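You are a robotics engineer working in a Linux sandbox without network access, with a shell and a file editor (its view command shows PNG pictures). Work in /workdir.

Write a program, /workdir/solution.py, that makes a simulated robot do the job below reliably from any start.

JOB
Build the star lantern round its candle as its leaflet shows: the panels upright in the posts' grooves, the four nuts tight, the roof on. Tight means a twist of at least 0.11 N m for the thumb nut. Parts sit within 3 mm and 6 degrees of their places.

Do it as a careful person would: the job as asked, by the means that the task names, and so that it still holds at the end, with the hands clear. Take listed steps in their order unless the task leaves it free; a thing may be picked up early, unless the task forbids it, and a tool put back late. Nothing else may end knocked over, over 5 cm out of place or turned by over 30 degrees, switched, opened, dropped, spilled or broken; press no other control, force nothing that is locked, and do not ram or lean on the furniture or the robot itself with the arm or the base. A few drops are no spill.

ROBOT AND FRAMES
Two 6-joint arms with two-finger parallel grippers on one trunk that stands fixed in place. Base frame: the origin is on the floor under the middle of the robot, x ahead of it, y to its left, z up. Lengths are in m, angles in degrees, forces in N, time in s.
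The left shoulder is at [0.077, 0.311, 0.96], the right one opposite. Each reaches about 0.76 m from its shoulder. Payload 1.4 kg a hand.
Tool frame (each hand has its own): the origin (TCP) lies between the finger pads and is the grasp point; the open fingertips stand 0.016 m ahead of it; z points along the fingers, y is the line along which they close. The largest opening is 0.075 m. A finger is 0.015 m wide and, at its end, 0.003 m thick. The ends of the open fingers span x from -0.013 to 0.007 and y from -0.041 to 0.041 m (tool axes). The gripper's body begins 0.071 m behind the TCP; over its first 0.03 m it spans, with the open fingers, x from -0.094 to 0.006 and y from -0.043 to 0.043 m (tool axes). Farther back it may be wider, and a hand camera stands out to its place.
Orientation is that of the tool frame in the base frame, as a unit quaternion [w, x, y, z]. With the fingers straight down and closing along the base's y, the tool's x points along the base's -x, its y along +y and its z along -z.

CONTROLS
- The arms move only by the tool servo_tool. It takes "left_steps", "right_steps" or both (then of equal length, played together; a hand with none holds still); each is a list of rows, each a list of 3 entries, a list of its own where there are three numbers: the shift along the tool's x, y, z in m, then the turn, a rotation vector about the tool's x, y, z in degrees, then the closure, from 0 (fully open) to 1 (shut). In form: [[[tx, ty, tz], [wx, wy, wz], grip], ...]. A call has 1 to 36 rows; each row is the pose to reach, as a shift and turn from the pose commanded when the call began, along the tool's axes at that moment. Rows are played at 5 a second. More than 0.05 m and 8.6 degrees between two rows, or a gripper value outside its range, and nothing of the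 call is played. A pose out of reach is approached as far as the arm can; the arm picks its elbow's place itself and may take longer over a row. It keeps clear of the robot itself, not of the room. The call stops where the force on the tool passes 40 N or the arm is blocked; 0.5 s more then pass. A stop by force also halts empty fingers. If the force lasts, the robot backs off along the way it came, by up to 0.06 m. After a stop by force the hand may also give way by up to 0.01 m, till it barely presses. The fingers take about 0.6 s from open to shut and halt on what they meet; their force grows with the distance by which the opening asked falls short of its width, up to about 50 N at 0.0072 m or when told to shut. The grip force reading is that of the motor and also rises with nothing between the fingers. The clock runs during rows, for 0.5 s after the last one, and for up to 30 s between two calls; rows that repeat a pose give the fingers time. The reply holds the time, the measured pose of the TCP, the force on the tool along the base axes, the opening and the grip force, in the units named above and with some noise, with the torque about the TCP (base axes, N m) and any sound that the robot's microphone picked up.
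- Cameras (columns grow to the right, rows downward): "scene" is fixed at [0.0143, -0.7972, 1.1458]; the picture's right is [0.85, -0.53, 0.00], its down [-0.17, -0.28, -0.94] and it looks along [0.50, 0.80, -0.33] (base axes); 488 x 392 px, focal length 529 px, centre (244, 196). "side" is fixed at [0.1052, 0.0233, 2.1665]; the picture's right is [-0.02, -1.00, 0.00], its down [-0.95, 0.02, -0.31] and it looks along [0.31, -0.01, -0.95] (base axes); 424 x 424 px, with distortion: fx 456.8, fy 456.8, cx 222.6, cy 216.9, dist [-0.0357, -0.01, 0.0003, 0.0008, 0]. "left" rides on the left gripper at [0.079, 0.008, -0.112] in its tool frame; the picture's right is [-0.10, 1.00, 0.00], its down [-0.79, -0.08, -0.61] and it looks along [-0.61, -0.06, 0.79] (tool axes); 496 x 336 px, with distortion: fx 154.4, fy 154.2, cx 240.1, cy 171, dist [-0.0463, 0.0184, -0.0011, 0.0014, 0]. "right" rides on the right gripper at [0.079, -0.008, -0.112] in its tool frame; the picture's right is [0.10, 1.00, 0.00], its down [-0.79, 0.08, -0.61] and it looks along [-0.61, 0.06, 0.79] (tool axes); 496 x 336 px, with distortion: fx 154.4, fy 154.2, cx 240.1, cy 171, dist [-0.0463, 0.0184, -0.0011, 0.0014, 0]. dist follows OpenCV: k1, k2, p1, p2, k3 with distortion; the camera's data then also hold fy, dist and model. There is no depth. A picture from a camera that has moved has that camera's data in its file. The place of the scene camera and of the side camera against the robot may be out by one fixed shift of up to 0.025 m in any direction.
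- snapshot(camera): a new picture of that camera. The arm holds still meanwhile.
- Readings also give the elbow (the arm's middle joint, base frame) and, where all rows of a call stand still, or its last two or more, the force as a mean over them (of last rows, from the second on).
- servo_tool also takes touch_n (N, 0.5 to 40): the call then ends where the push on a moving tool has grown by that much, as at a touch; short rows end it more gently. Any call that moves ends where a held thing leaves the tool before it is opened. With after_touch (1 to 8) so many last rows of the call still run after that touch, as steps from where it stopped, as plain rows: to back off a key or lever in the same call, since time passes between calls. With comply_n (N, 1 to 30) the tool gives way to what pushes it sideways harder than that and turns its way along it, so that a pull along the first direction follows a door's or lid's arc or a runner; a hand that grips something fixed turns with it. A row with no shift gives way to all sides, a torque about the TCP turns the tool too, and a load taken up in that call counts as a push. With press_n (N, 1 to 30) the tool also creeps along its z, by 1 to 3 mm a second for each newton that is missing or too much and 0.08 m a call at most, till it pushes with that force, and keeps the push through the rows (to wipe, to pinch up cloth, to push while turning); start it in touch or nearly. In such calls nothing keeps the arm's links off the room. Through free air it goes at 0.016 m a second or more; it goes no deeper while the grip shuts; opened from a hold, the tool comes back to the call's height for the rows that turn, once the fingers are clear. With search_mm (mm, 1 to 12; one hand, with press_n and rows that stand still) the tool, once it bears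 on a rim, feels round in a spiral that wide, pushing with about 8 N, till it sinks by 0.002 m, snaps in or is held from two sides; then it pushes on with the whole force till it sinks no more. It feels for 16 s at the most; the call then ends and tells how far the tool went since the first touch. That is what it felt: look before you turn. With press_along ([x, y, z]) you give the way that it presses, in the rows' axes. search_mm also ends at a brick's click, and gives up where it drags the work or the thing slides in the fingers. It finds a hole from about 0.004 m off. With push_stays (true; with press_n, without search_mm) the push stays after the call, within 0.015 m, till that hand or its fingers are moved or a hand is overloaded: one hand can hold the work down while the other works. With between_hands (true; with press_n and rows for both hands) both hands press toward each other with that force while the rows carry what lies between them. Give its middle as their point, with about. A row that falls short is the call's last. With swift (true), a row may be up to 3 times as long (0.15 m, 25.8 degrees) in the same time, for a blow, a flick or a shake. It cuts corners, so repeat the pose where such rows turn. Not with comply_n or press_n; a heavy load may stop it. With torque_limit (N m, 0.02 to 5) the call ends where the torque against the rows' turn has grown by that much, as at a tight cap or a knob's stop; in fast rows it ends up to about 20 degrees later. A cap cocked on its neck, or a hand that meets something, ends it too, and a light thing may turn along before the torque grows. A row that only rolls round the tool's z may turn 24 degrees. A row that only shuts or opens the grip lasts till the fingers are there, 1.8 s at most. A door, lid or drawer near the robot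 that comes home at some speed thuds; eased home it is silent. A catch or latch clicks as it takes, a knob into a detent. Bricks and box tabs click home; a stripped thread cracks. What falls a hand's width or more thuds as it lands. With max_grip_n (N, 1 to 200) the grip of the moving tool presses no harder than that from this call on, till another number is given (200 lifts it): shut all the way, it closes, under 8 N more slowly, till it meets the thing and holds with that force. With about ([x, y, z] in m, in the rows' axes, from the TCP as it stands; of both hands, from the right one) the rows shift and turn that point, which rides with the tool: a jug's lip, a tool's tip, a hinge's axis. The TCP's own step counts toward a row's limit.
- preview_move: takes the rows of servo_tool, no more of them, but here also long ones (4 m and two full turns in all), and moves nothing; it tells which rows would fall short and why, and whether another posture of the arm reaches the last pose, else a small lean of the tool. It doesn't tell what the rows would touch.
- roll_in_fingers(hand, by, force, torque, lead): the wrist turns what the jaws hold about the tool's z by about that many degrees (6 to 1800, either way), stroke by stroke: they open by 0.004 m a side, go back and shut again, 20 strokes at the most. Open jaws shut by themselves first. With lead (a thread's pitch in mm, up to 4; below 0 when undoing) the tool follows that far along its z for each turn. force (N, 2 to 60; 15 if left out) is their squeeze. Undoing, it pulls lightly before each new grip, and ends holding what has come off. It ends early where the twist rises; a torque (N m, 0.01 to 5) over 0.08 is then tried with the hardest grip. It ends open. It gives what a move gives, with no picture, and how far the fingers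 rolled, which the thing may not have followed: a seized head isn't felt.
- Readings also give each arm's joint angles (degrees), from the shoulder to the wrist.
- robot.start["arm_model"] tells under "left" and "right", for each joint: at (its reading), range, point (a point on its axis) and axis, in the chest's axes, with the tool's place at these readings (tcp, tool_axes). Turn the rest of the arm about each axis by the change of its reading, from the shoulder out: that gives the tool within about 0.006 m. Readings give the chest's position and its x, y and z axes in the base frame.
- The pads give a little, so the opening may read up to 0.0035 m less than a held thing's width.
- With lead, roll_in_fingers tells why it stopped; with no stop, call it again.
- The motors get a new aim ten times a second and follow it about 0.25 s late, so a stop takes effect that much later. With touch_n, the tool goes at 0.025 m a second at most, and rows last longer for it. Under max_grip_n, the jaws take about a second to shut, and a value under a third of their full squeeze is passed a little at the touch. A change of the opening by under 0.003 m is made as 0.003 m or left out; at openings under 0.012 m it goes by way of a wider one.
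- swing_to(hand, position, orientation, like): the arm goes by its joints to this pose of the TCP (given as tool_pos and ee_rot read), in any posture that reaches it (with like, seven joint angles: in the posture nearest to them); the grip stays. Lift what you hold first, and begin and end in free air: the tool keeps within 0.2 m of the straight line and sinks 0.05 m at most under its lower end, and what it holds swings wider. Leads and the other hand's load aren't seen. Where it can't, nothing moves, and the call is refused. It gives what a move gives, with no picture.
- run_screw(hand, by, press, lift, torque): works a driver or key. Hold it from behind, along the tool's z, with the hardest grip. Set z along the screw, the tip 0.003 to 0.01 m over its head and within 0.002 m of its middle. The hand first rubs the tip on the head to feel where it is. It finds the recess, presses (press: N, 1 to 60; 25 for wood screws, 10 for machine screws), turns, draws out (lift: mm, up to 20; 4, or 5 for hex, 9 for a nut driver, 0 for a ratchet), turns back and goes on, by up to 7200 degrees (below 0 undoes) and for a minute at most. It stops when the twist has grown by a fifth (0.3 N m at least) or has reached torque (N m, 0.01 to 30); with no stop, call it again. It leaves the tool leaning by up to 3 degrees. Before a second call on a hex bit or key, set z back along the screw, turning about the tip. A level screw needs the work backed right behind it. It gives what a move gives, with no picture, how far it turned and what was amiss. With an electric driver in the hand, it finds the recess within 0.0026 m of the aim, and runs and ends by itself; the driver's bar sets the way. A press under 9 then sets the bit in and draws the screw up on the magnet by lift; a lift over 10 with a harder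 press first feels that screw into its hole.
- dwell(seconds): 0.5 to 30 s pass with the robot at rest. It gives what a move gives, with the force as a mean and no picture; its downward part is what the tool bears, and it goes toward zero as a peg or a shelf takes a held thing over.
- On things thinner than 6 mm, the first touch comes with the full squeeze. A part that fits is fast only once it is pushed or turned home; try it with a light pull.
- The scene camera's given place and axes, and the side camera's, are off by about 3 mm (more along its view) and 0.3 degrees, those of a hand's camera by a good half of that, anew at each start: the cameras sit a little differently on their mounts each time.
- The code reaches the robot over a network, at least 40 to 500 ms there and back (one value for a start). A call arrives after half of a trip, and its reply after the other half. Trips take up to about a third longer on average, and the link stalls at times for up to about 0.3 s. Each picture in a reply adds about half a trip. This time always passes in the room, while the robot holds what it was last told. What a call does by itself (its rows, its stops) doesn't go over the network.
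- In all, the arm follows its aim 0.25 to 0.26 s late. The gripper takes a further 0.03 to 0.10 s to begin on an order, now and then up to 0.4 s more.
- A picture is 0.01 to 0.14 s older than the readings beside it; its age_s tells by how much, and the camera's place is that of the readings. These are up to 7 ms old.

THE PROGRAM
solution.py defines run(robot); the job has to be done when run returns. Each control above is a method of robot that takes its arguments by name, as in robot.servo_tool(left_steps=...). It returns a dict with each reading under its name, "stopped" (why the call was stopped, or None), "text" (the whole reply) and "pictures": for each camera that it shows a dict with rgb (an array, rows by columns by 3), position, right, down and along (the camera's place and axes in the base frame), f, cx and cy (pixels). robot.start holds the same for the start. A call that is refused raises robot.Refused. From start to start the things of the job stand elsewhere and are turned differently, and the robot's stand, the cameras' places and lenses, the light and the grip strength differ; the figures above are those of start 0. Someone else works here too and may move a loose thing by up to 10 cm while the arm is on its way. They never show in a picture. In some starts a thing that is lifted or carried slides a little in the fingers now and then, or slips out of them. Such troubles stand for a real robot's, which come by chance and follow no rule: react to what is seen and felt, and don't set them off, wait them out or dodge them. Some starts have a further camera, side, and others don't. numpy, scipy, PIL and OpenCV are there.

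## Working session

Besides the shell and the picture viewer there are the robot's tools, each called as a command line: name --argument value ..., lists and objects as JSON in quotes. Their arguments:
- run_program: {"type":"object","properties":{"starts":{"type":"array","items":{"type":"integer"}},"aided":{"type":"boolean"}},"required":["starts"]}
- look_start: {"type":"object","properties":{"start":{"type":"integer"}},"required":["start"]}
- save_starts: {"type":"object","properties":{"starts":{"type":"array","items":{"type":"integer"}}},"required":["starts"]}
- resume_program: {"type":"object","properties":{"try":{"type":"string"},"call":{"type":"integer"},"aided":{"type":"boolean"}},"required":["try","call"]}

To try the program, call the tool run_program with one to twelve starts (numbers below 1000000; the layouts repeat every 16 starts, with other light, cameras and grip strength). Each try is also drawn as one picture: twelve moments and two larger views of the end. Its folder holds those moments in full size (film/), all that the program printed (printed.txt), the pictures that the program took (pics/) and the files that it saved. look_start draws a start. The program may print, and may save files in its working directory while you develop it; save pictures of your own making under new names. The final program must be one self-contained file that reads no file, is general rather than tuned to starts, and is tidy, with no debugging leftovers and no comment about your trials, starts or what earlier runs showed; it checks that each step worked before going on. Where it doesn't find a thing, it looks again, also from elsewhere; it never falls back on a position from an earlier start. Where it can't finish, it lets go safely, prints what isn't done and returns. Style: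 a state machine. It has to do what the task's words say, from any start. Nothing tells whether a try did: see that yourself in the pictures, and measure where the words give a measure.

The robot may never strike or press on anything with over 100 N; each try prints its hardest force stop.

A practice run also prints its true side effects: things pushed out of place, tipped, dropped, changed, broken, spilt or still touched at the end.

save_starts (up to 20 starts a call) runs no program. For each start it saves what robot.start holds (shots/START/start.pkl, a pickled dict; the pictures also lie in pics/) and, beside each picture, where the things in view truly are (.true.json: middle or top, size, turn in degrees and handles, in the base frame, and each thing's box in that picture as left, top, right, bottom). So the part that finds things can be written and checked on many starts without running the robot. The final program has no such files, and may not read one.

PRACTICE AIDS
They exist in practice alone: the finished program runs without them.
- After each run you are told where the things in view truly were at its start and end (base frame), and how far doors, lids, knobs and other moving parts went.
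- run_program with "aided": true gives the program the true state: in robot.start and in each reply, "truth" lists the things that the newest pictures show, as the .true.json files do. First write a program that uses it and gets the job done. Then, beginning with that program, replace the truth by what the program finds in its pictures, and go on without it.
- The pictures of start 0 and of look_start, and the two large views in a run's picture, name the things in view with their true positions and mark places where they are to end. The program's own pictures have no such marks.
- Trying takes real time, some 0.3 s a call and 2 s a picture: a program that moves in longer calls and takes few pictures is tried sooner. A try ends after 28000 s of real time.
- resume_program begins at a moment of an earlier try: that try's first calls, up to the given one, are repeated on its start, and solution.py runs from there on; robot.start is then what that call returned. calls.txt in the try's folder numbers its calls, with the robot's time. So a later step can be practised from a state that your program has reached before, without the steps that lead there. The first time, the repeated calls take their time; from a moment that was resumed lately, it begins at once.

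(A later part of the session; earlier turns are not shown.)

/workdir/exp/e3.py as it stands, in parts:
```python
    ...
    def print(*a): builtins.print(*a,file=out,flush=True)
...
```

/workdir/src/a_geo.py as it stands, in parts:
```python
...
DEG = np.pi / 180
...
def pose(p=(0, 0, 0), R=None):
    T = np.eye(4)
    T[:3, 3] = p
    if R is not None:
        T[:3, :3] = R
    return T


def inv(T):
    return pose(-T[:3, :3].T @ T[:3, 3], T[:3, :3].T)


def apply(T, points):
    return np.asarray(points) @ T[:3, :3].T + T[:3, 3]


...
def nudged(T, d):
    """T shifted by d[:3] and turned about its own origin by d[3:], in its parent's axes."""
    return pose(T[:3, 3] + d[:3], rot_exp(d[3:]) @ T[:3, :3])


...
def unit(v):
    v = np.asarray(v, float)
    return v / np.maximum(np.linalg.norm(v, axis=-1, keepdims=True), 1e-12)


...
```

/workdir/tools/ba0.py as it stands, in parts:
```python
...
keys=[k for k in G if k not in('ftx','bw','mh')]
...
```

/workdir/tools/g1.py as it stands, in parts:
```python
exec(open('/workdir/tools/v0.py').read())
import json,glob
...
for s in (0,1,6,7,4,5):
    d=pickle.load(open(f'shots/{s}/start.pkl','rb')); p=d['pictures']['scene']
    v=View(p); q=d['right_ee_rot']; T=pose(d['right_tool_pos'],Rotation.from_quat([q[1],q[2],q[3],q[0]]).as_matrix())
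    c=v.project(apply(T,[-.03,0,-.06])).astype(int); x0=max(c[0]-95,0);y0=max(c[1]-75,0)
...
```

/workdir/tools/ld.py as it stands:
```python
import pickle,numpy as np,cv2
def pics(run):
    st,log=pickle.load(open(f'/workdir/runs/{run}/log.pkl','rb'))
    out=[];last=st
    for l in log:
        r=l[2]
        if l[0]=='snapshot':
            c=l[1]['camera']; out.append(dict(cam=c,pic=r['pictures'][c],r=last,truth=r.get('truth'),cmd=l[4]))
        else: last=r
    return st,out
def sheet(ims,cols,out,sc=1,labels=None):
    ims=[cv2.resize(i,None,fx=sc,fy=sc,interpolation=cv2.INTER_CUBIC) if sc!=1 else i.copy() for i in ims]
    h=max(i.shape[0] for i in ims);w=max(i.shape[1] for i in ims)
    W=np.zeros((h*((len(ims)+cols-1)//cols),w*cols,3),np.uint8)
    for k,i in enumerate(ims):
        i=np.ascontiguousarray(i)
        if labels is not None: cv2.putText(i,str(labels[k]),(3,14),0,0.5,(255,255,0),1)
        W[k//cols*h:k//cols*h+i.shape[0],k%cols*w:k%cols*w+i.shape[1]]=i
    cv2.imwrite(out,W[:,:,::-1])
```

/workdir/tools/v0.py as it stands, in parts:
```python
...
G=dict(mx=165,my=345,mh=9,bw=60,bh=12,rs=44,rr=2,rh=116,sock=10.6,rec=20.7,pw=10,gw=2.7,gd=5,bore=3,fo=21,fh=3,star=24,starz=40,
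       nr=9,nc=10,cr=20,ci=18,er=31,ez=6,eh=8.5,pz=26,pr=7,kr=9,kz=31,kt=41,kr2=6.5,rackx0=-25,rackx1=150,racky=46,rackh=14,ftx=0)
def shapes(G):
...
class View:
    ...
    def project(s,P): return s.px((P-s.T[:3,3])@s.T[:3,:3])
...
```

View /workdir/view/a.png

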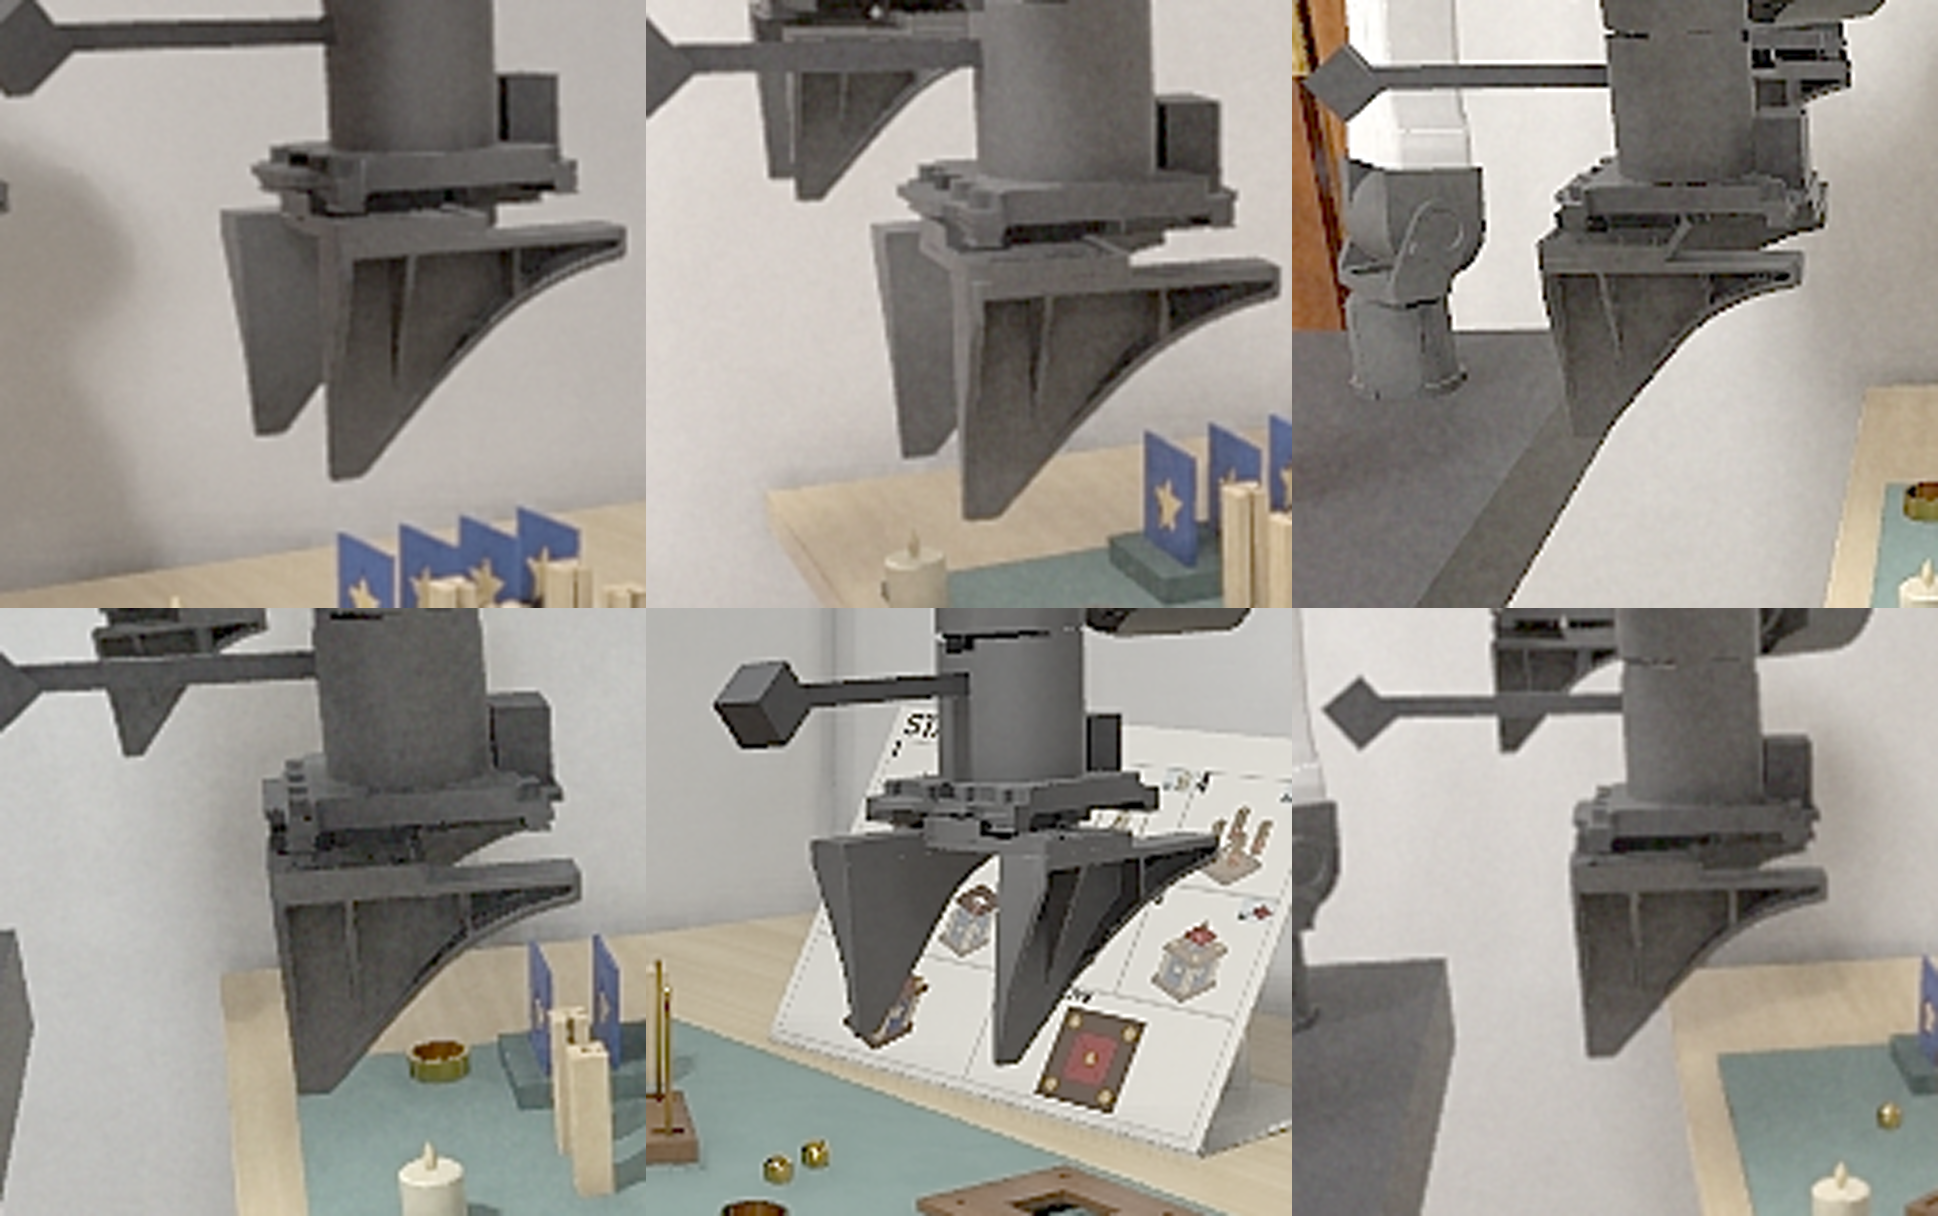

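```bash
cd /workdir && cat > tools/g2.py <<'E'
exec(open('/workdir/tools/v0.py').read())
from scipy.optimize import least_squares
# keypoints in the 3.8x sheet
K={0:dict(nt0=(331,478),nt1=(358,478),ft0=(256,434),ft1=(282,434),ntop=(332,237),ntopi=(322,226),ftop=(221,212),fin0=(626,228),fin1=(626,252),cam=(12,38),c1=(520,297)),
1:dict(nt0=(965,518),nt1=(997,517),ft0=(903,456),ft1=(934,456),ntop=(970,282),ftop=(873,226),fin0=(1279,265),fin1=(1279,296),c1=(1165,338)),
6:dict(nt0=(1575,435),nt1=(1600,437),ntop=(1545,252),fin0=(1802,256),fin1=(1800,284),cam=(1346,82)),
7:dict(nt0=(301,1092),nt1=(329,1090),ntop=(276,878),fin0=(579,866),fin1=(579,897),c1=(472,935)),
4:dict(nt0=(997,1063),nt1=(1017,1061),ft0=(853,1046),ft1=(872,1044),ntop=(1017,858),ntopi=(997,853),ftop=(812,843),fin0=(1216,838),fin1=(1216,850),cam=(762,703)),
5:dict(nt0=(1588,1055),nt1=(1612,1055),ntop=(1577,878),fin0=(1827,872),fin1=(1827,897),cam=(1362,712),c1=(1735,923))}
V={};names=sorted({k for d in K.values() for k in d})
for i,s in enumerate((0,1,6,7,4,5)):
    d=pickle.load(open(f'shots/{s}/start.pkl','rb')); p=d['pictures']['scene']
    v=View(p); q=d['right_ee_rot']; T=pose(d['right_tool_pos'],Rotation.from_quat([q[1],q[2],q[3],q[0]]).as_matrix())
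    c=v.project(apply(T,[-.03,0,-.06])).astype(int); x0=max(c[0]-95,0);y0=max(c[1]-75,0)
    V[s]=(v,T,np.array([x0,y0]),np.array([i%3*646,i//3*608]))
init=dict(nt0=(3,-40,16),nt1=(-5,-40,16),ft0=(3,38,16),ft1=(-5,38,16),ntop=(6,-50,-60),ntopi=(6,-38,-60),ftop=(6,50,-60),fin0=(-94,-50,-60),fin1=(-94,-50,-50),cam=(85,-8,-120),c1=(-55,-45,-40))
def res(x):
    P=dict(zip(names,x[:3*len(names)].reshape(-1,3)));o=x[3*len(names):].reshape(-1,6);r=[]
    for (s,(v,T,c,sh)),d in zip(V.items(),o):
        for k,uv in K[s].items(): r+=list((v.project(apply(nudged(T,d*[1e-3,1e-3,1e-3,DEG,DEG,DEG]),P[k]*1e-3))-((np.array(uv)-sh+.5)/3.8-.5+c))/.5)
        r+=list(d/[20,20,20,2.5,2.5,2.5])
    r+=[(P['nt0'][2]-16)*3,(P['ft0'][2]-16)*3,(P['nt0'][1]+40),(P['ft0'][1]-38),P['fin0'][0]+94,(P['nt0'][0]-P['ft0'][0])*2,P['ntop'][0]-6]
    for k in names: r+=list((P[k]-init[k])/30)
    return np.array(r)
x=least_squares(res,np.r_[np.ravel([init[k] for k in names]),np.zeros(36)]).x
for k,p in zip(names,x[:3*len(names)].reshape(-1,3)): print(k,p.round(1))
o=x[3*len(names):].reshape(-1,6);print(o, np.std(res(x)))
def back(s,uv,y):
    v,T,c,sh=V[s];T=nudged(T,o[list(V).index(s)]*[1e-3,1e-3,1e-3,DEG,DEG,DEG]);u=(np.array(uv)-sh+.5)/3.8-.5+c
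    d=v.T[:3,:3]@np.r_[(u-v.c)/v.f,1];C=apply(inv(T),v.T[:3,3]);d=T[:3,:3].T@d
    return ((C+d*(y*1e-3-C[1])/d[1])*1e3).round(1)
for uv,y in (((1630,1035),-42),((1660,993),-43),((1700,948),-45),((1735,922),-46),((1790,902),-48),((1580,960),-42),((1578,810),-43),((1815,810),-43),((1585,848),-43),((1812,738),0),((1622,700),0),((1758,700),0),((1323,710),-8),((1362,676),-8),((1362,748),-8),((1400,712),-8)): print(uv,back(5,uv,y))
E
python tools/g2.py
python - <<'E'
import sys; sys.path.insert(0,'/workdir/tools')
from ld import *
st,P=pics('005_start18')
ims=[(255*(p['pic']['rgb'][135:336,130:380]/255.)**.5).astype(np.uint8) for p in P if p['cam']=='right']
print([p['r']['right_finger_gap'] for p in P if p['cam']=='right'])
ims.append((255*(st['pictures']['right']['rgb'][135:336,130:380]/255.)**.5).astype(np.uint8))
sheet(ims,3,'/workdir/view/a.png',2.6)
E
```

```text
c1 [-56.2 -57.1 -40.6]
cam [  87.4  -11.8 -122. ]
fin0 [-93.7 -61.  -61.4]
fin1 [-92.7 -63.  -52.8]
ft0 [ 5.9 38.2 16.1]
ft1 [-5.7 40.8 18. ]
ftop [  6.1  58.5 -61.6]
nt0 [  6.  -40.1  15.8]
nt1 [ -3.8 -40.7  16.4]
ntop [  5.7 -53.5 -62.3]
ntopi [  4.2 -41.4 -64.1]
[[ 2.657 -4.594 21.289  0.101 -1.04  -5.142]
 [ 8.631 12.62   9.125  0.411  0.926  0.774]
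 [ 2.943  4.89  22.924 -1.23   0.409 -0.545]
 [ 6.758 12.54  13.912 -2.839  0.079 -2.139]
 [-9.11   0.543 19.365 -3.926 -0.752  4.326]
 [ 3.85  15.539 13.893 -2.978  0.933 -1.257]] 0.7424264017535369
(1630, 1035) [-11.5 -42.    7.8]
(1660, 993) [-24.8 -43.  -10.1]
(1700, 948) [-42.1 -45.  -29.1]
(1735, 922) [-56.8 -46.  -39.8]
(1790, 902) [-79.5 -48.  -47.8]
(1580, 960) [  7.  -42.  -25.1]
(1578, 810) [  3.9 -43.  -86.3]
(1815, 810) [-91.1 -43.  -84.5]
(1585, 848) [  2.1 -43.  -71.2]
(1812, 738) [ -95.3    0.  -108.9]
(1622, 700) [ -15.9    0.  -125.3]
(1758, 700) [ -72.6    0.  -124.9]
(1323, 710) [ 102.2   -8.  -122.9]
(1362, 676) [  85.8   -8.  -136. ]
(1362, 748) [  88.8   -8.  -107.9]
(1400, 712) [  72.6   -8.  -121.9]
[0.0, 0.008, 0.0219, 0.0371, 0.0559]
```

View /workdir/view/a.png

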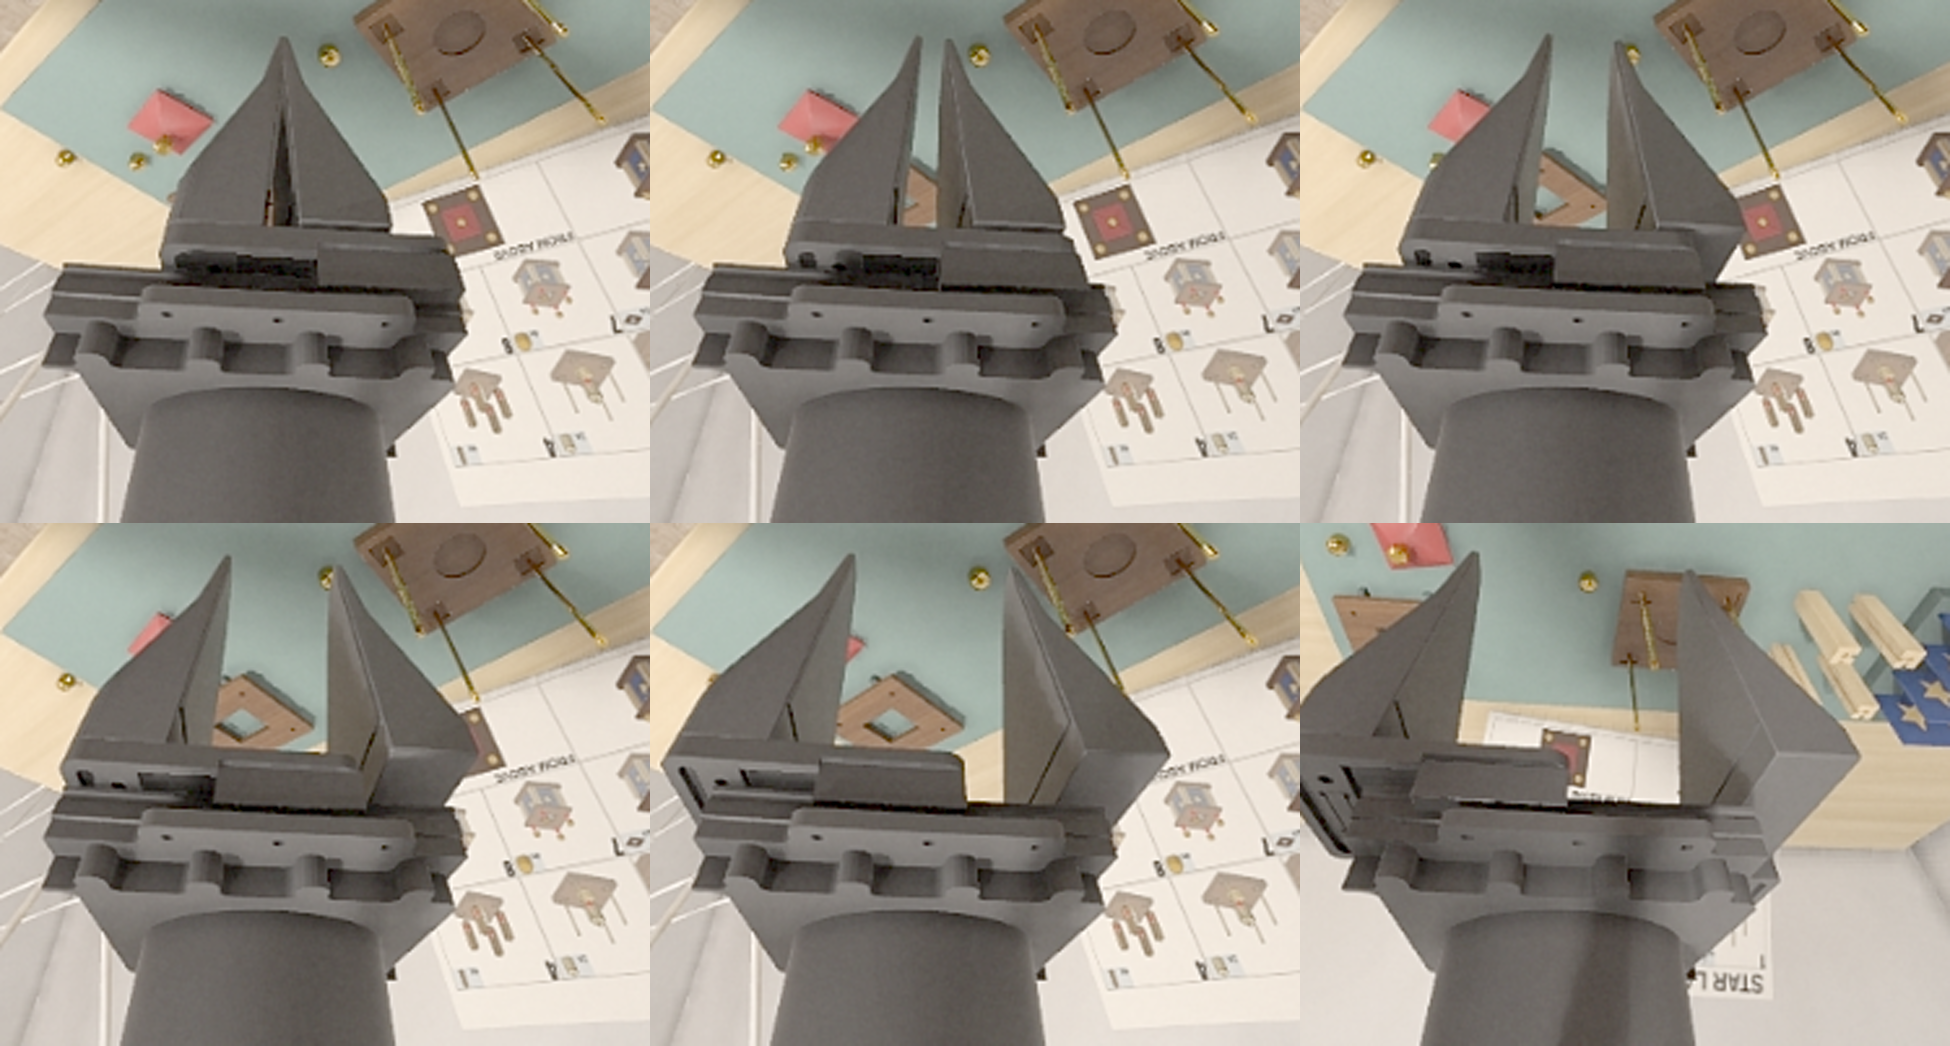

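```bash
cd /workdir && cat > tools/g3.py <<'E'
exec(open('/workdir/tools/v0.py').read())
st,P=pics('005_start18')
p=[p for p in P if p['cam']=='right'][0];v=View(p['pic']);r=p['r'];q=r['right_ee_rot']; T=pose(r['right_tool_pos'],Rotation.from_quat([q[1],q[2],q[3],q[0]]).as_matrix())
C=inv(T)@v.T;print(C)
def back(uv,i,x):
    u=(np.array(uv)-[i%3*650,i//3*523]+.5)/2.6-.5+[130,135]
    n=cv2.undistortPoints(u.reshape(1,1,2),np.array([[v.f[0],0,v.c[0]],[0,v.f[1],v.c[1]],[0,0,1]]),v.k)[0,0]
    d=C[:3,:3]@np.r_[n,1];return ((C[:3,3]+d*(x*1e-3-C[0,3])/d[0])*1e3).round(1)
print('closed')
for uv in [(282,37),(275,50),(265,77),(240,110),(215,145),(184,185),(170,220),(162,250),(291,50),(303,87),(330,120),(355,152),(385,198),(391,230),(275,120),(265,220),(287,120),(300,220),(65,265),(45,322),(466,330),(462,290)]: print(uv,back(uv,0,6))
print('gap 56')
for uv in [(850,554),(843,566),(800,612),(750,665),(700,712),(667,765),(665,735),(773,745),(793,700),(830,615),(1012,570),(1070,638),(1150,712),(1170,755),(1085,750),(1070,715),(1035,625)]: print(uv,back(uv,4,6))
E
python tools/g3.py
```

```text
[[ 0.097 -0.786 -0.611  0.08 ]
 [ 0.995  0.076  0.06  -0.008]
 [-0.001 -0.614  0.789 -0.113]
 [ 0.     0.     0.     1.   ]]
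closed
(282, 37) [ 6.  -2.6 15.5]
(275, 50) [ 6.  -5.   6.2]
(265, 77) [  6.   -7.8 -10.3]
(240, 110) [  6.  -14.1 -27. ]
(215, 145) [  6.  -19.1 -41.2]
(184, 185) [  6.  -24.3 -54.3]
(170, 220) [  6.  -25.5 -63.7]
(162, 250) [  6.  -25.5 -70.5]
(291, 50) [6.  0.6 7. ]
(303, 87) [  6.    4.1 -14. ]
(330, 120) [  6.   11.2 -28.5]
(355, 152) [  6.   16.7 -40.3]
(385, 198) [  6.   21.8 -54.5]
(391, 230) [  6.   21.5 -63. ]
(275, 120) [  6.   -4.2 -30.1]
(265, 220) [  6.   -5.7 -62.2]
(287, 120) [  6.   -0.9 -29.7]
(300, 220) [  6.    1.8 -61.7]
(65, 265) [  6.  -42.4 -74.7]
(45, 322) [  6.  -41.6 -84.8]
(466, 330) [  6.   31.2 -83.1]
(462, 290) [  6.   33.  -75.8]
gap 56
(850, 554) [  6.  -32.3  15. ]
(843, 566) [  6.  -33.2   6.4]
(800, 612) [  6.  -40.8 -20.6]
(750, 665) [  6.  -47.2 -43. ]
(700, 712) [  6.  -52.7 -58. ]
(667, 765) [  6.  -53.2 -70.8]
(665, 735) [  6.  -57.  -64.3]
(773, 745) [  6.  -34.8 -64.9]
(793, 700) [  6.  -33.9 -52.9]
(830, 615) [  6. -32. -21.]
(1012, 570) [ 6.  26.7 13.2]
(1070, 638) [  6.   38.6 -23.4]
(1150, 712) [  6.   52.  -49.9]
(1170, 755) [  6.   51.4 -62. ]
(1085, 750) [  6.   31.7 -61.7]
(1070, 715) [  6.   30.9 -52.2]
(1035, 625) [  6.   29.  -18.4]
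```

```bash
cd /workdir
cat tools/ba0.py | head -30; python - <<'E'
import pickle
d=pickle.load(open('/workdir/exp/ba0.pkl','rb'))
print(type(d), d[0] if isinstance(d,(tuple,list)) else d.keys())
E
python - <<'E'
import sys; sys.path.insert(0,'/workdir/tools')
from ld import *
ims=[]
for s in (0,2,5,8,11,13):
    d=pickle.load(open(f'/workdir/shots/{s}/start.pkl','rb')); ims.append(d['pictures']['side']['rgb'])
sheet(ims,3,'/workdir/view/a.png',1.5)
E
```

```text
exec(open('/workdir/tools/v0.py').read())
G.update(mx=180,my=370,stin=.4,n1=.5,n2=.87)
S=shapes(G)
views=[]
for run in ('004_start18','004_start2'):
    st,P=pics(run)
    for i,p in enumerate(P):
        if p['cam'] in HANDS and not 23<=i<=49: 
            v=View(p['pic']); v.p=p; v.run=run; v.i=i; views.append(v)
th=from_truth(st['truth'])+[('mat',pose([.485,.02,.749])),('rack',pose([.465,.32,.749]))]
keys=[k for k in G if k not in('ftx','bw','mh')]
def things_for(v): return [t if not(v.run=='004_start2' and t[0]=='lantern roof') else (t[0],pose([9,9,9])) for t in th]
for v in views: fitcam(v,things_for(v),S,(10,8,6,4,3),use=lambda m:np.where(m['name']=='mat_top',.0,1)*(m['tone']!=0))
th0=list(th);G0=dict(G)
for it,L in enumerate((6,5,4,3,2,2,2,1.5,1.5,1.5)):
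    S=shapes(G);dS=[shapes({**G,k:G[k]+.01}) for k in keys]
    nG=len(keys);N=nG+6*len(th)+1; H=np.zeros((N,N));b=np.zeros(N);back=[];res={}
    for v in views:
        tt=things_for(v);m=samples(v,tt,S);d,w=search(v,m,L); w=w*np.where(m['sil'],1,.5 if L<4 else 0)/(1+(d/(.5*L))**2)**2/(1+np.linalg.norm(m['P']-v.T[:3,3],axis=1)**2/.25**2)
        g=pjac(v,m);Jc=-np.c_[g,np.cross(m['P']-v.T[:3,3],g)];J=np.zeros((len(d),N))
        for k,(kind,T) in enumerate(tt):
            s=m['o']==k
            if not s.any(): continue
            J[s,nG+6*k:nG+6*k+6]=np.c_[g[s],np.cross(m['P'][s]-T[:3,3],g[s])]
            e=m['e'][s];f=m['fr'][s,None];gl=g[s]@T[:3,:3]
            for j in range(nG):
                J[s,j]=((((dS[j][kind].A[e]-S[kind].A[e])*(1-f)+(dS[j][kind].B[e]-S[kind].B[e])*f))*gl).sum(1)/.01
        Hc=np.linalg.inv(Jc.T@(Jc*w[:,None])+np.diag([1/.02**2]*3+[1/.1**2]*3));X=Jc.T@(J*w[:,None]);bc=Jc.T@(w*d)
        H+=J.T@(J*w[:,None])-X.T@Hc@X;b+=J.T@(w*d)-X.T@Hc@bc;back.append((Hc,X,bc))
        for nm in set(m['name']):
<class 'tuple'> {'mx': np.float64(179.62793536588833), 'my': np.float64(379.5171788554279), 'mh': 9, 'bw': 60, 'bh': np.float64(17.30847417305254), 'rs': np.float64(42.04615581776081), 'rr': np.float64(2.1162002905158404), 'rh': np.float64(116.39578163189775), 'sock': np.float64(10.646737500864706), 'rec': np.float64(20.927389942773498), 'pw': np.float64(9.874116374406986), 'gw': np.float64(2.4677602297026304), 'gd': np.float64(4.6068428339162075), 'bore': np.float64(2.74262580623072), 'fo': np.float64(24.333459153645467), 'fh': np.float64(3.165662473792372), 'star': np.float64(24.96957417480696), 'starz': np.float64(40.71603028919761), 'nr': np.float64(8.255283262107534), 'nc': np.float64(10.588707320177077), 'cr': np.float64(19.652040058434746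), 'ci': np.float64(19.97558401438492), 'er': np.float64(31.01712947946847), 'ez': np.float64(6.836970976536331), 'eh': np.float64(9.63148726527581), 'pz': np.float64(28.771822853277026), 'pr': np.float64(6.974020633674285), 'kr': np.float64(7.911080506795192), 'kz': np.float64(32.5551695283467), 'kt': np.float64(41.45098660215018), 'kr2': np.float64(5.045900569152076), 'rackx0': np.float64(-22.730419196555058), 'rackx1': np.float64(147.72156131087453), 'racky': np.float64(46.85628801172969), 'rackh': np.float64(17.045689057795705), 'ftx': 0, 'stin': np.float64(0.3891599333712855), 'n1': np.float64(0.5593396366527965), 'n2': np.float64(0.9069174076343398)}
```

View /workdir/view/a.png

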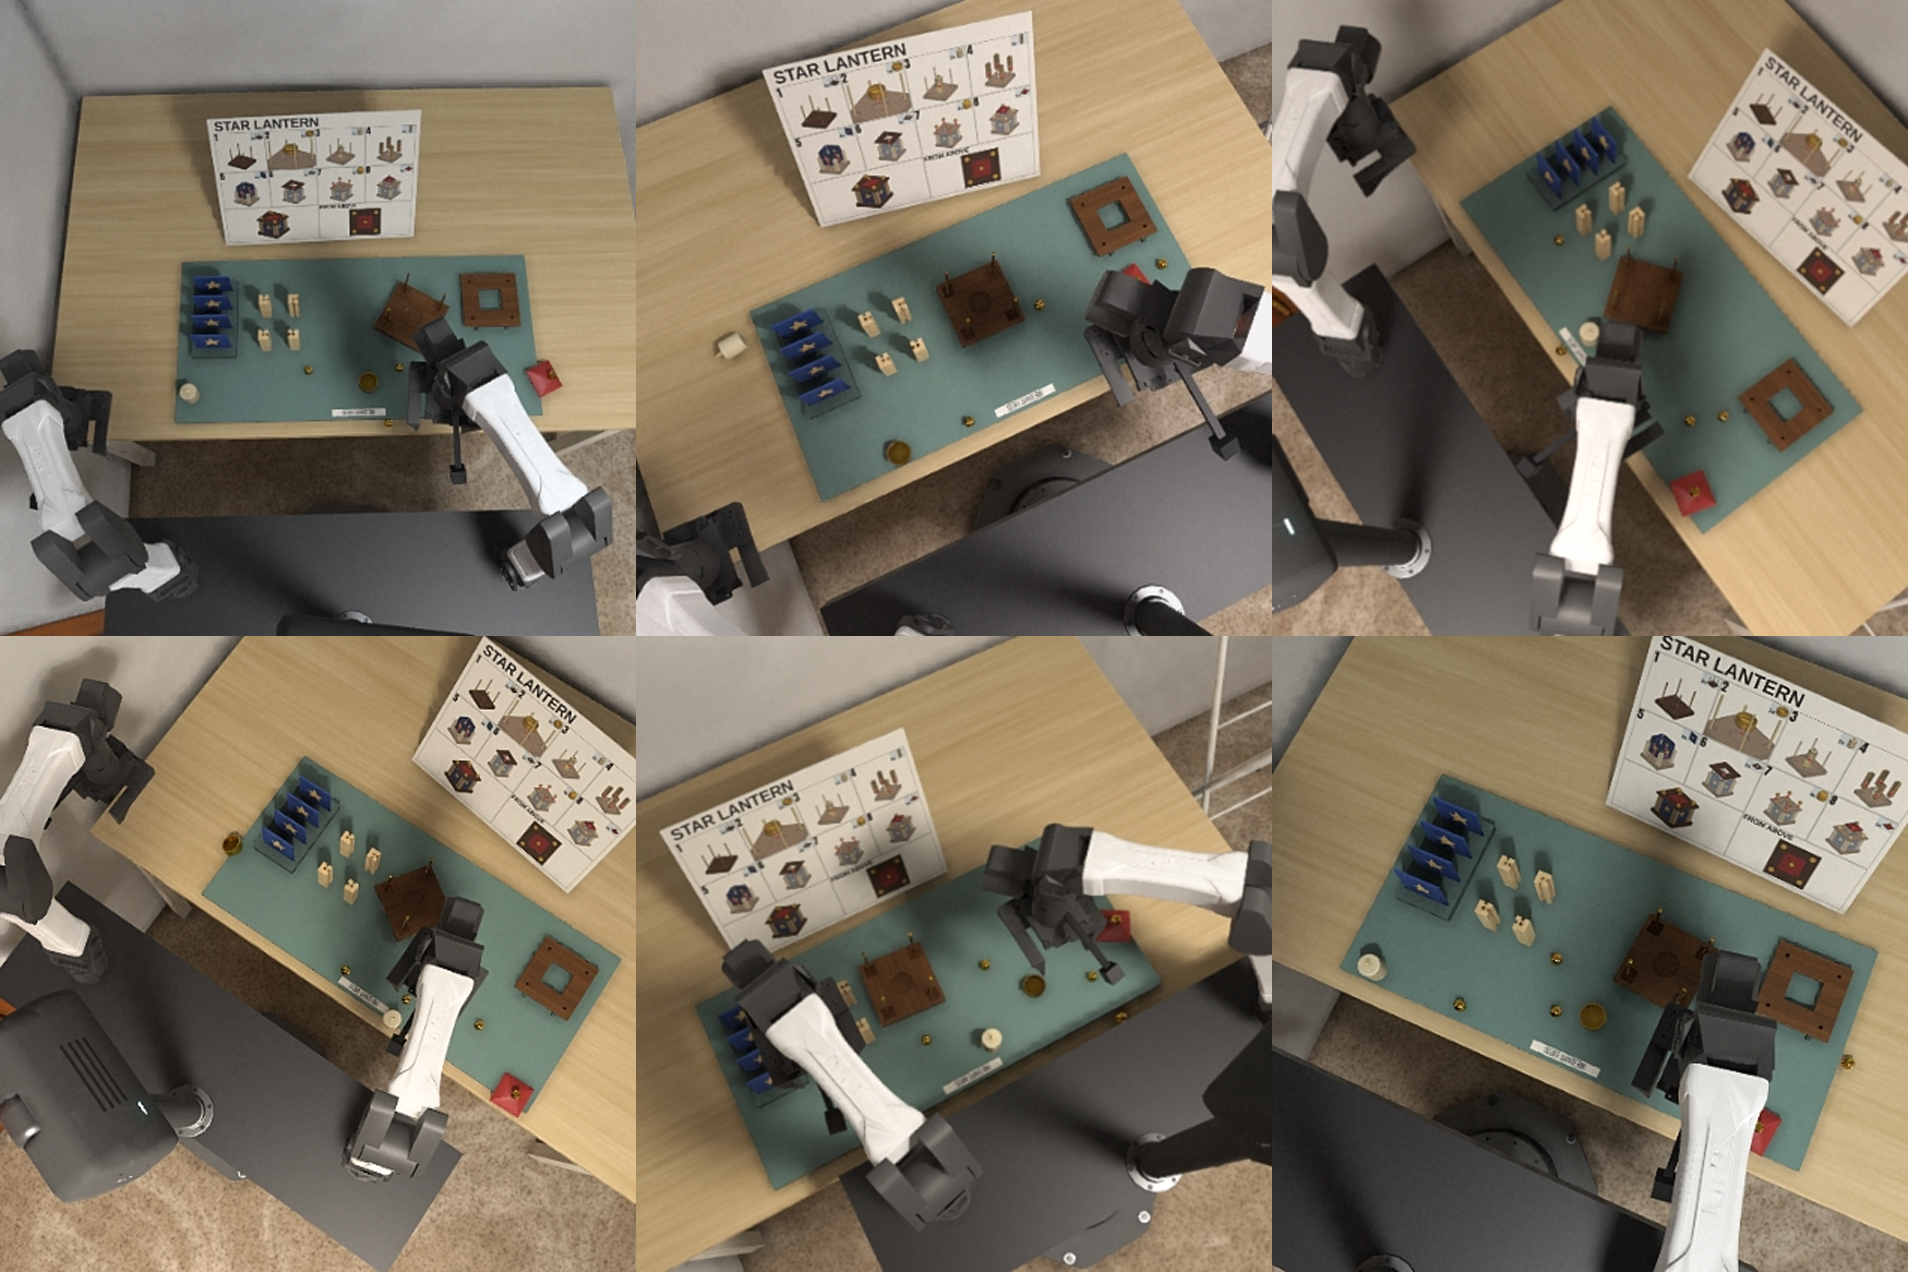

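```bash
cd /workdir && cat > tools/g4.py <<'E'
exec(open('/workdir/tools/v0.py').read())
import json,glob
G.update(pickle.load(open('exp/ba0.pkl','rb'))[0]);S=shapes(G)
def load(s,cam):
    d=pickle.load(open(f'shots/{s}/start.pkl','rb'));v=View(d['pictures'][cam]);v.dark[:]=0
    tr=json.load(open(f'shots/{s}/pics/000_{cam}.true.json'))['things']
    # shift from boxes
    from scipy.optimize import least_squares
    T0=v.T.copy()
    def res(x):
        v.T=nudged(T0,x);r=[]
        for t in tr:
            if t['name'] in('thumb nut','grooved post','top frame','star panel','candle cup'):
                b=t['box'];r+=list(v.project(np.array(t['centre']))-[(b[0]+b[2])/2,(b[1]+b[3])/2])
        return np.r_[r,x[:3]/.02,x[3:]/.004]
    x=least_squares(res,np.zeros(6),loss='soft_l1',x_scale=.01).x;res(x)
    return v
def ray(v,u):
    n=cv2.undistortPoints(np.array(u,float).reshape(1,1,2),np.array([[v.f[0],0,v.c[0]],[0,v.f[1],v.c[1]],[0,0,1]]),v.k)[0,0]
    return v.T[:3,3],v.T[:3,:3]@np.r_[n,1]
def back(v,u,z):
    c,d=ray(v,u);return (c+d*(z-c[2])/d[2]).round(3)
def tri(rs):
    A=sum(np.eye(3)-np.outer(unit(d),unit(d)) for c,d in rs);b=sum((np.eye(3)-np.outer(unit(d),unit(d)))@c for c,d in rs);return np.linalg.solve(A,b).round(3)
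v0=load(0,'side');v8=load(8,'side');s0=load(0,'scene');s4=load(4,'scene');s3=load(3,'scene');v11=load(11,'side');v2=load(2,'side');v5=load(5,'side');v13=load(13,'side')
print('platform corner',tri([ray(v0,(594/1.5,511/1.5)),ray(v8,(462/1.5,519/1.5)),ray(s4,(248,735-420)),ray(s3,(1619-1500,327))]))
print('low corner',tri([ray(s4,(248,764-420)),ray(s3,(1619-1500,354))]))
print('leaf top right',tri([ray(v0,(421/1.5,110/1.5)),ray(s0,(476,80))]),'bottom',back(v0,(226/1.5,245/1.5),.74),back(v0,(413/1.5,237/1.5),.74))
print('table0',[back(v0,np.array(u)/1.5,.74) for u in((83,97),(611,88),(130,440),(540,431))])
print('leaf 2',[back(v2,(np.array(u)-[636,0])/1.5,.74) for u in((821,226),(1040,175),(1080,410))])
print('leaf 8',[back(v8,(np.array(u)-[0,636])/1.5,.74) for u in((412,762),(568,892),(92,830))])
print('leaf 11',[back(v11,(np.array(u)-[636,636])/1.5,.74) for u in((735,950),(946,876),(800,1215))])
print('leaf 13',[back(v13,(np.array(u)-[1272,636])/1.5,.74) for u in((1606,803),(1845,913),(1500,1072))])
print('leaf 5',[back(v5,(np.array(u)-[1272,0])/1.5,.74) for u in((1690,177),(1851,326),(1393,103))])
E
python tools/g4.py
```

```text
Traceback (most recent call last):
  File "/workdir/tools/g4.py", line 25, in <module>
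    v0=load(0,'side');v8=load(8,'side');s0=load(0,'scene');s4=load(4,'scene');s3=load(3,'scene');v11=load(11,'side');v2=load(2,'side');v5=load(5,'side');v13=load(13,'side')
  File "/workdir/tools/g4.py", line 16, in load
    x=least_squares(res,np.zeros(6),loss='soft_l1',x_scale=.01).x;res(x)
      ~~~~~~~~~~~~~^^^^^^^^^^^^^^^^^^^^^^^^^^^^^^^^^^^^^^^^^^^^
  File "/workdir/tools/g4.py", line 14, in res
    b=t['box'];r+=list(v.project(np.array(t['centre']))-[(b[0]+b[2])/2,(b[1]+b[3])/2])
      ~^^^^^^^
KeyError: 'box'
```

```bash
cd /workdir && head -c 700 shots/0/pics/000_side.true.json; sed -i "s/b=t\['box'\]/b=[w for k,w in t.items() if 'box' in k][0]/" tools/g4.py; python tools/g4.py 2>&1 | tail -12
```

```text
{"time_s": 0.0, "things": [{"name": "lantern base", "centre": [0.569, -0.149, 0.807], "size": [0.12, 0.12, 0.116], "yaw": -121.0, "tilt": 0, "foot_top_z": [0.749, 0.865], "box": [248, 182, 299, 237]}, {"name": "candle cup", "centre": [0.43, -0.051, 0.757], "size": [0.04, 0.04, 0.016], "yaw": -159.0, "tilt": 0, "foot_top_z": [0.749, 0.765], "box": [239, 248, 252, 262]}, {"name": "battery candle", "centre": [0.412, 0.316, 0.769], "size": [0.034, 0.034, 0.04], "yaw": -164.0, "tilt": 0, "foot_top_z": [0.749, 0.789], "box": [119, 256, 133, 269]}, {"name": "grooved post", "centre": [0.515, 0.16, 0.791], "size": [0.02, 0.02, 0.085], "yaw": -90.0, "tilt": 0, "foot_top_z": [0.749, 0.834], "box": [172    self.f = self.fun_wrapped(xp_copy(self.x))
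             ~~~~~~~~~~~~~~~~^^^^^^^^^^^^^^^^^
    return np.atleast_1d(self.fun(x))
                         ~~~~~~~~^^^
    return self.f(x, *self.args, **self.kwargs)
           ~~~~~~^^^^^^^^^^^^^^^^^^^^^^^^^^^^^^
  File "/workdir/tools/g4.py", line 14, in res
    b=[w for k,w in t.items() if 'box' in k][0];r+=list(v.project(np.array(t['centre']))-[(b[0]+b[2])/2,(b[1]+b[3])/2])
      ~~~~~~~~~~~~~~~~~~~~~~~~~~~~~~~~~~~~~~^^^
IndexError: list index out of range
```

```bash
cd /workdir && sed -i "s/b=\[w for k,w in t.items() if 'box' in k\]\[0\]/b=t['box']/; s/if t\['name'\] in('thumb nut'/if 'box' in t and t['name'] in('thumb nut'/" tools/g4.py; python tools/g4.py 2>&1 | tail -12
```

```text
platform corner [ 0.16  -0.442  0.85 ]
low corner [ 0.164 -0.431  0.798]
leaf top right [ 0.914 -0.159  1.003] bottom [0.755 0.255 0.74 ] [ 0.766 -0.166  0.74 ]
table0 [array([1.159, 0.618, 0.74 ]), array([ 1.16 , -0.677,  0.74 ]), array([0.322, 0.44 , 0.74 ]), array([ 0.324, -0.403,  0.74 ])]
leaf 2 [array([0.766, 0.225, 0.74 ]), array([ 0.692, -0.19 ,  0.74 ]), array([ 0.266, -0.061,  0.74 ])]
leaf 8 [array([0.771, 0.057, 0.74 ]), array([ 0.715, -0.353,  0.74 ]), array([0.279, 0.514, 0.74 ])]
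leaf 11 [array([0.62 , 0.428, 0.74 ]), array([0.57, 0.03, 0.74]), array([0.156, 0.508, 0.74 ])]
leaf 13 [array([0.725, 0.029, 0.74 ]), array([ 0.704, -0.392,  0.74 ]), array([0.262, 0.001, 0.74 ])]
leaf 5 [array([0.746, 0.284, 0.74 ]), array([ 0.801, -0.126,  0.74 ]), array([0.366, 0.762, 0.74 ])]
```

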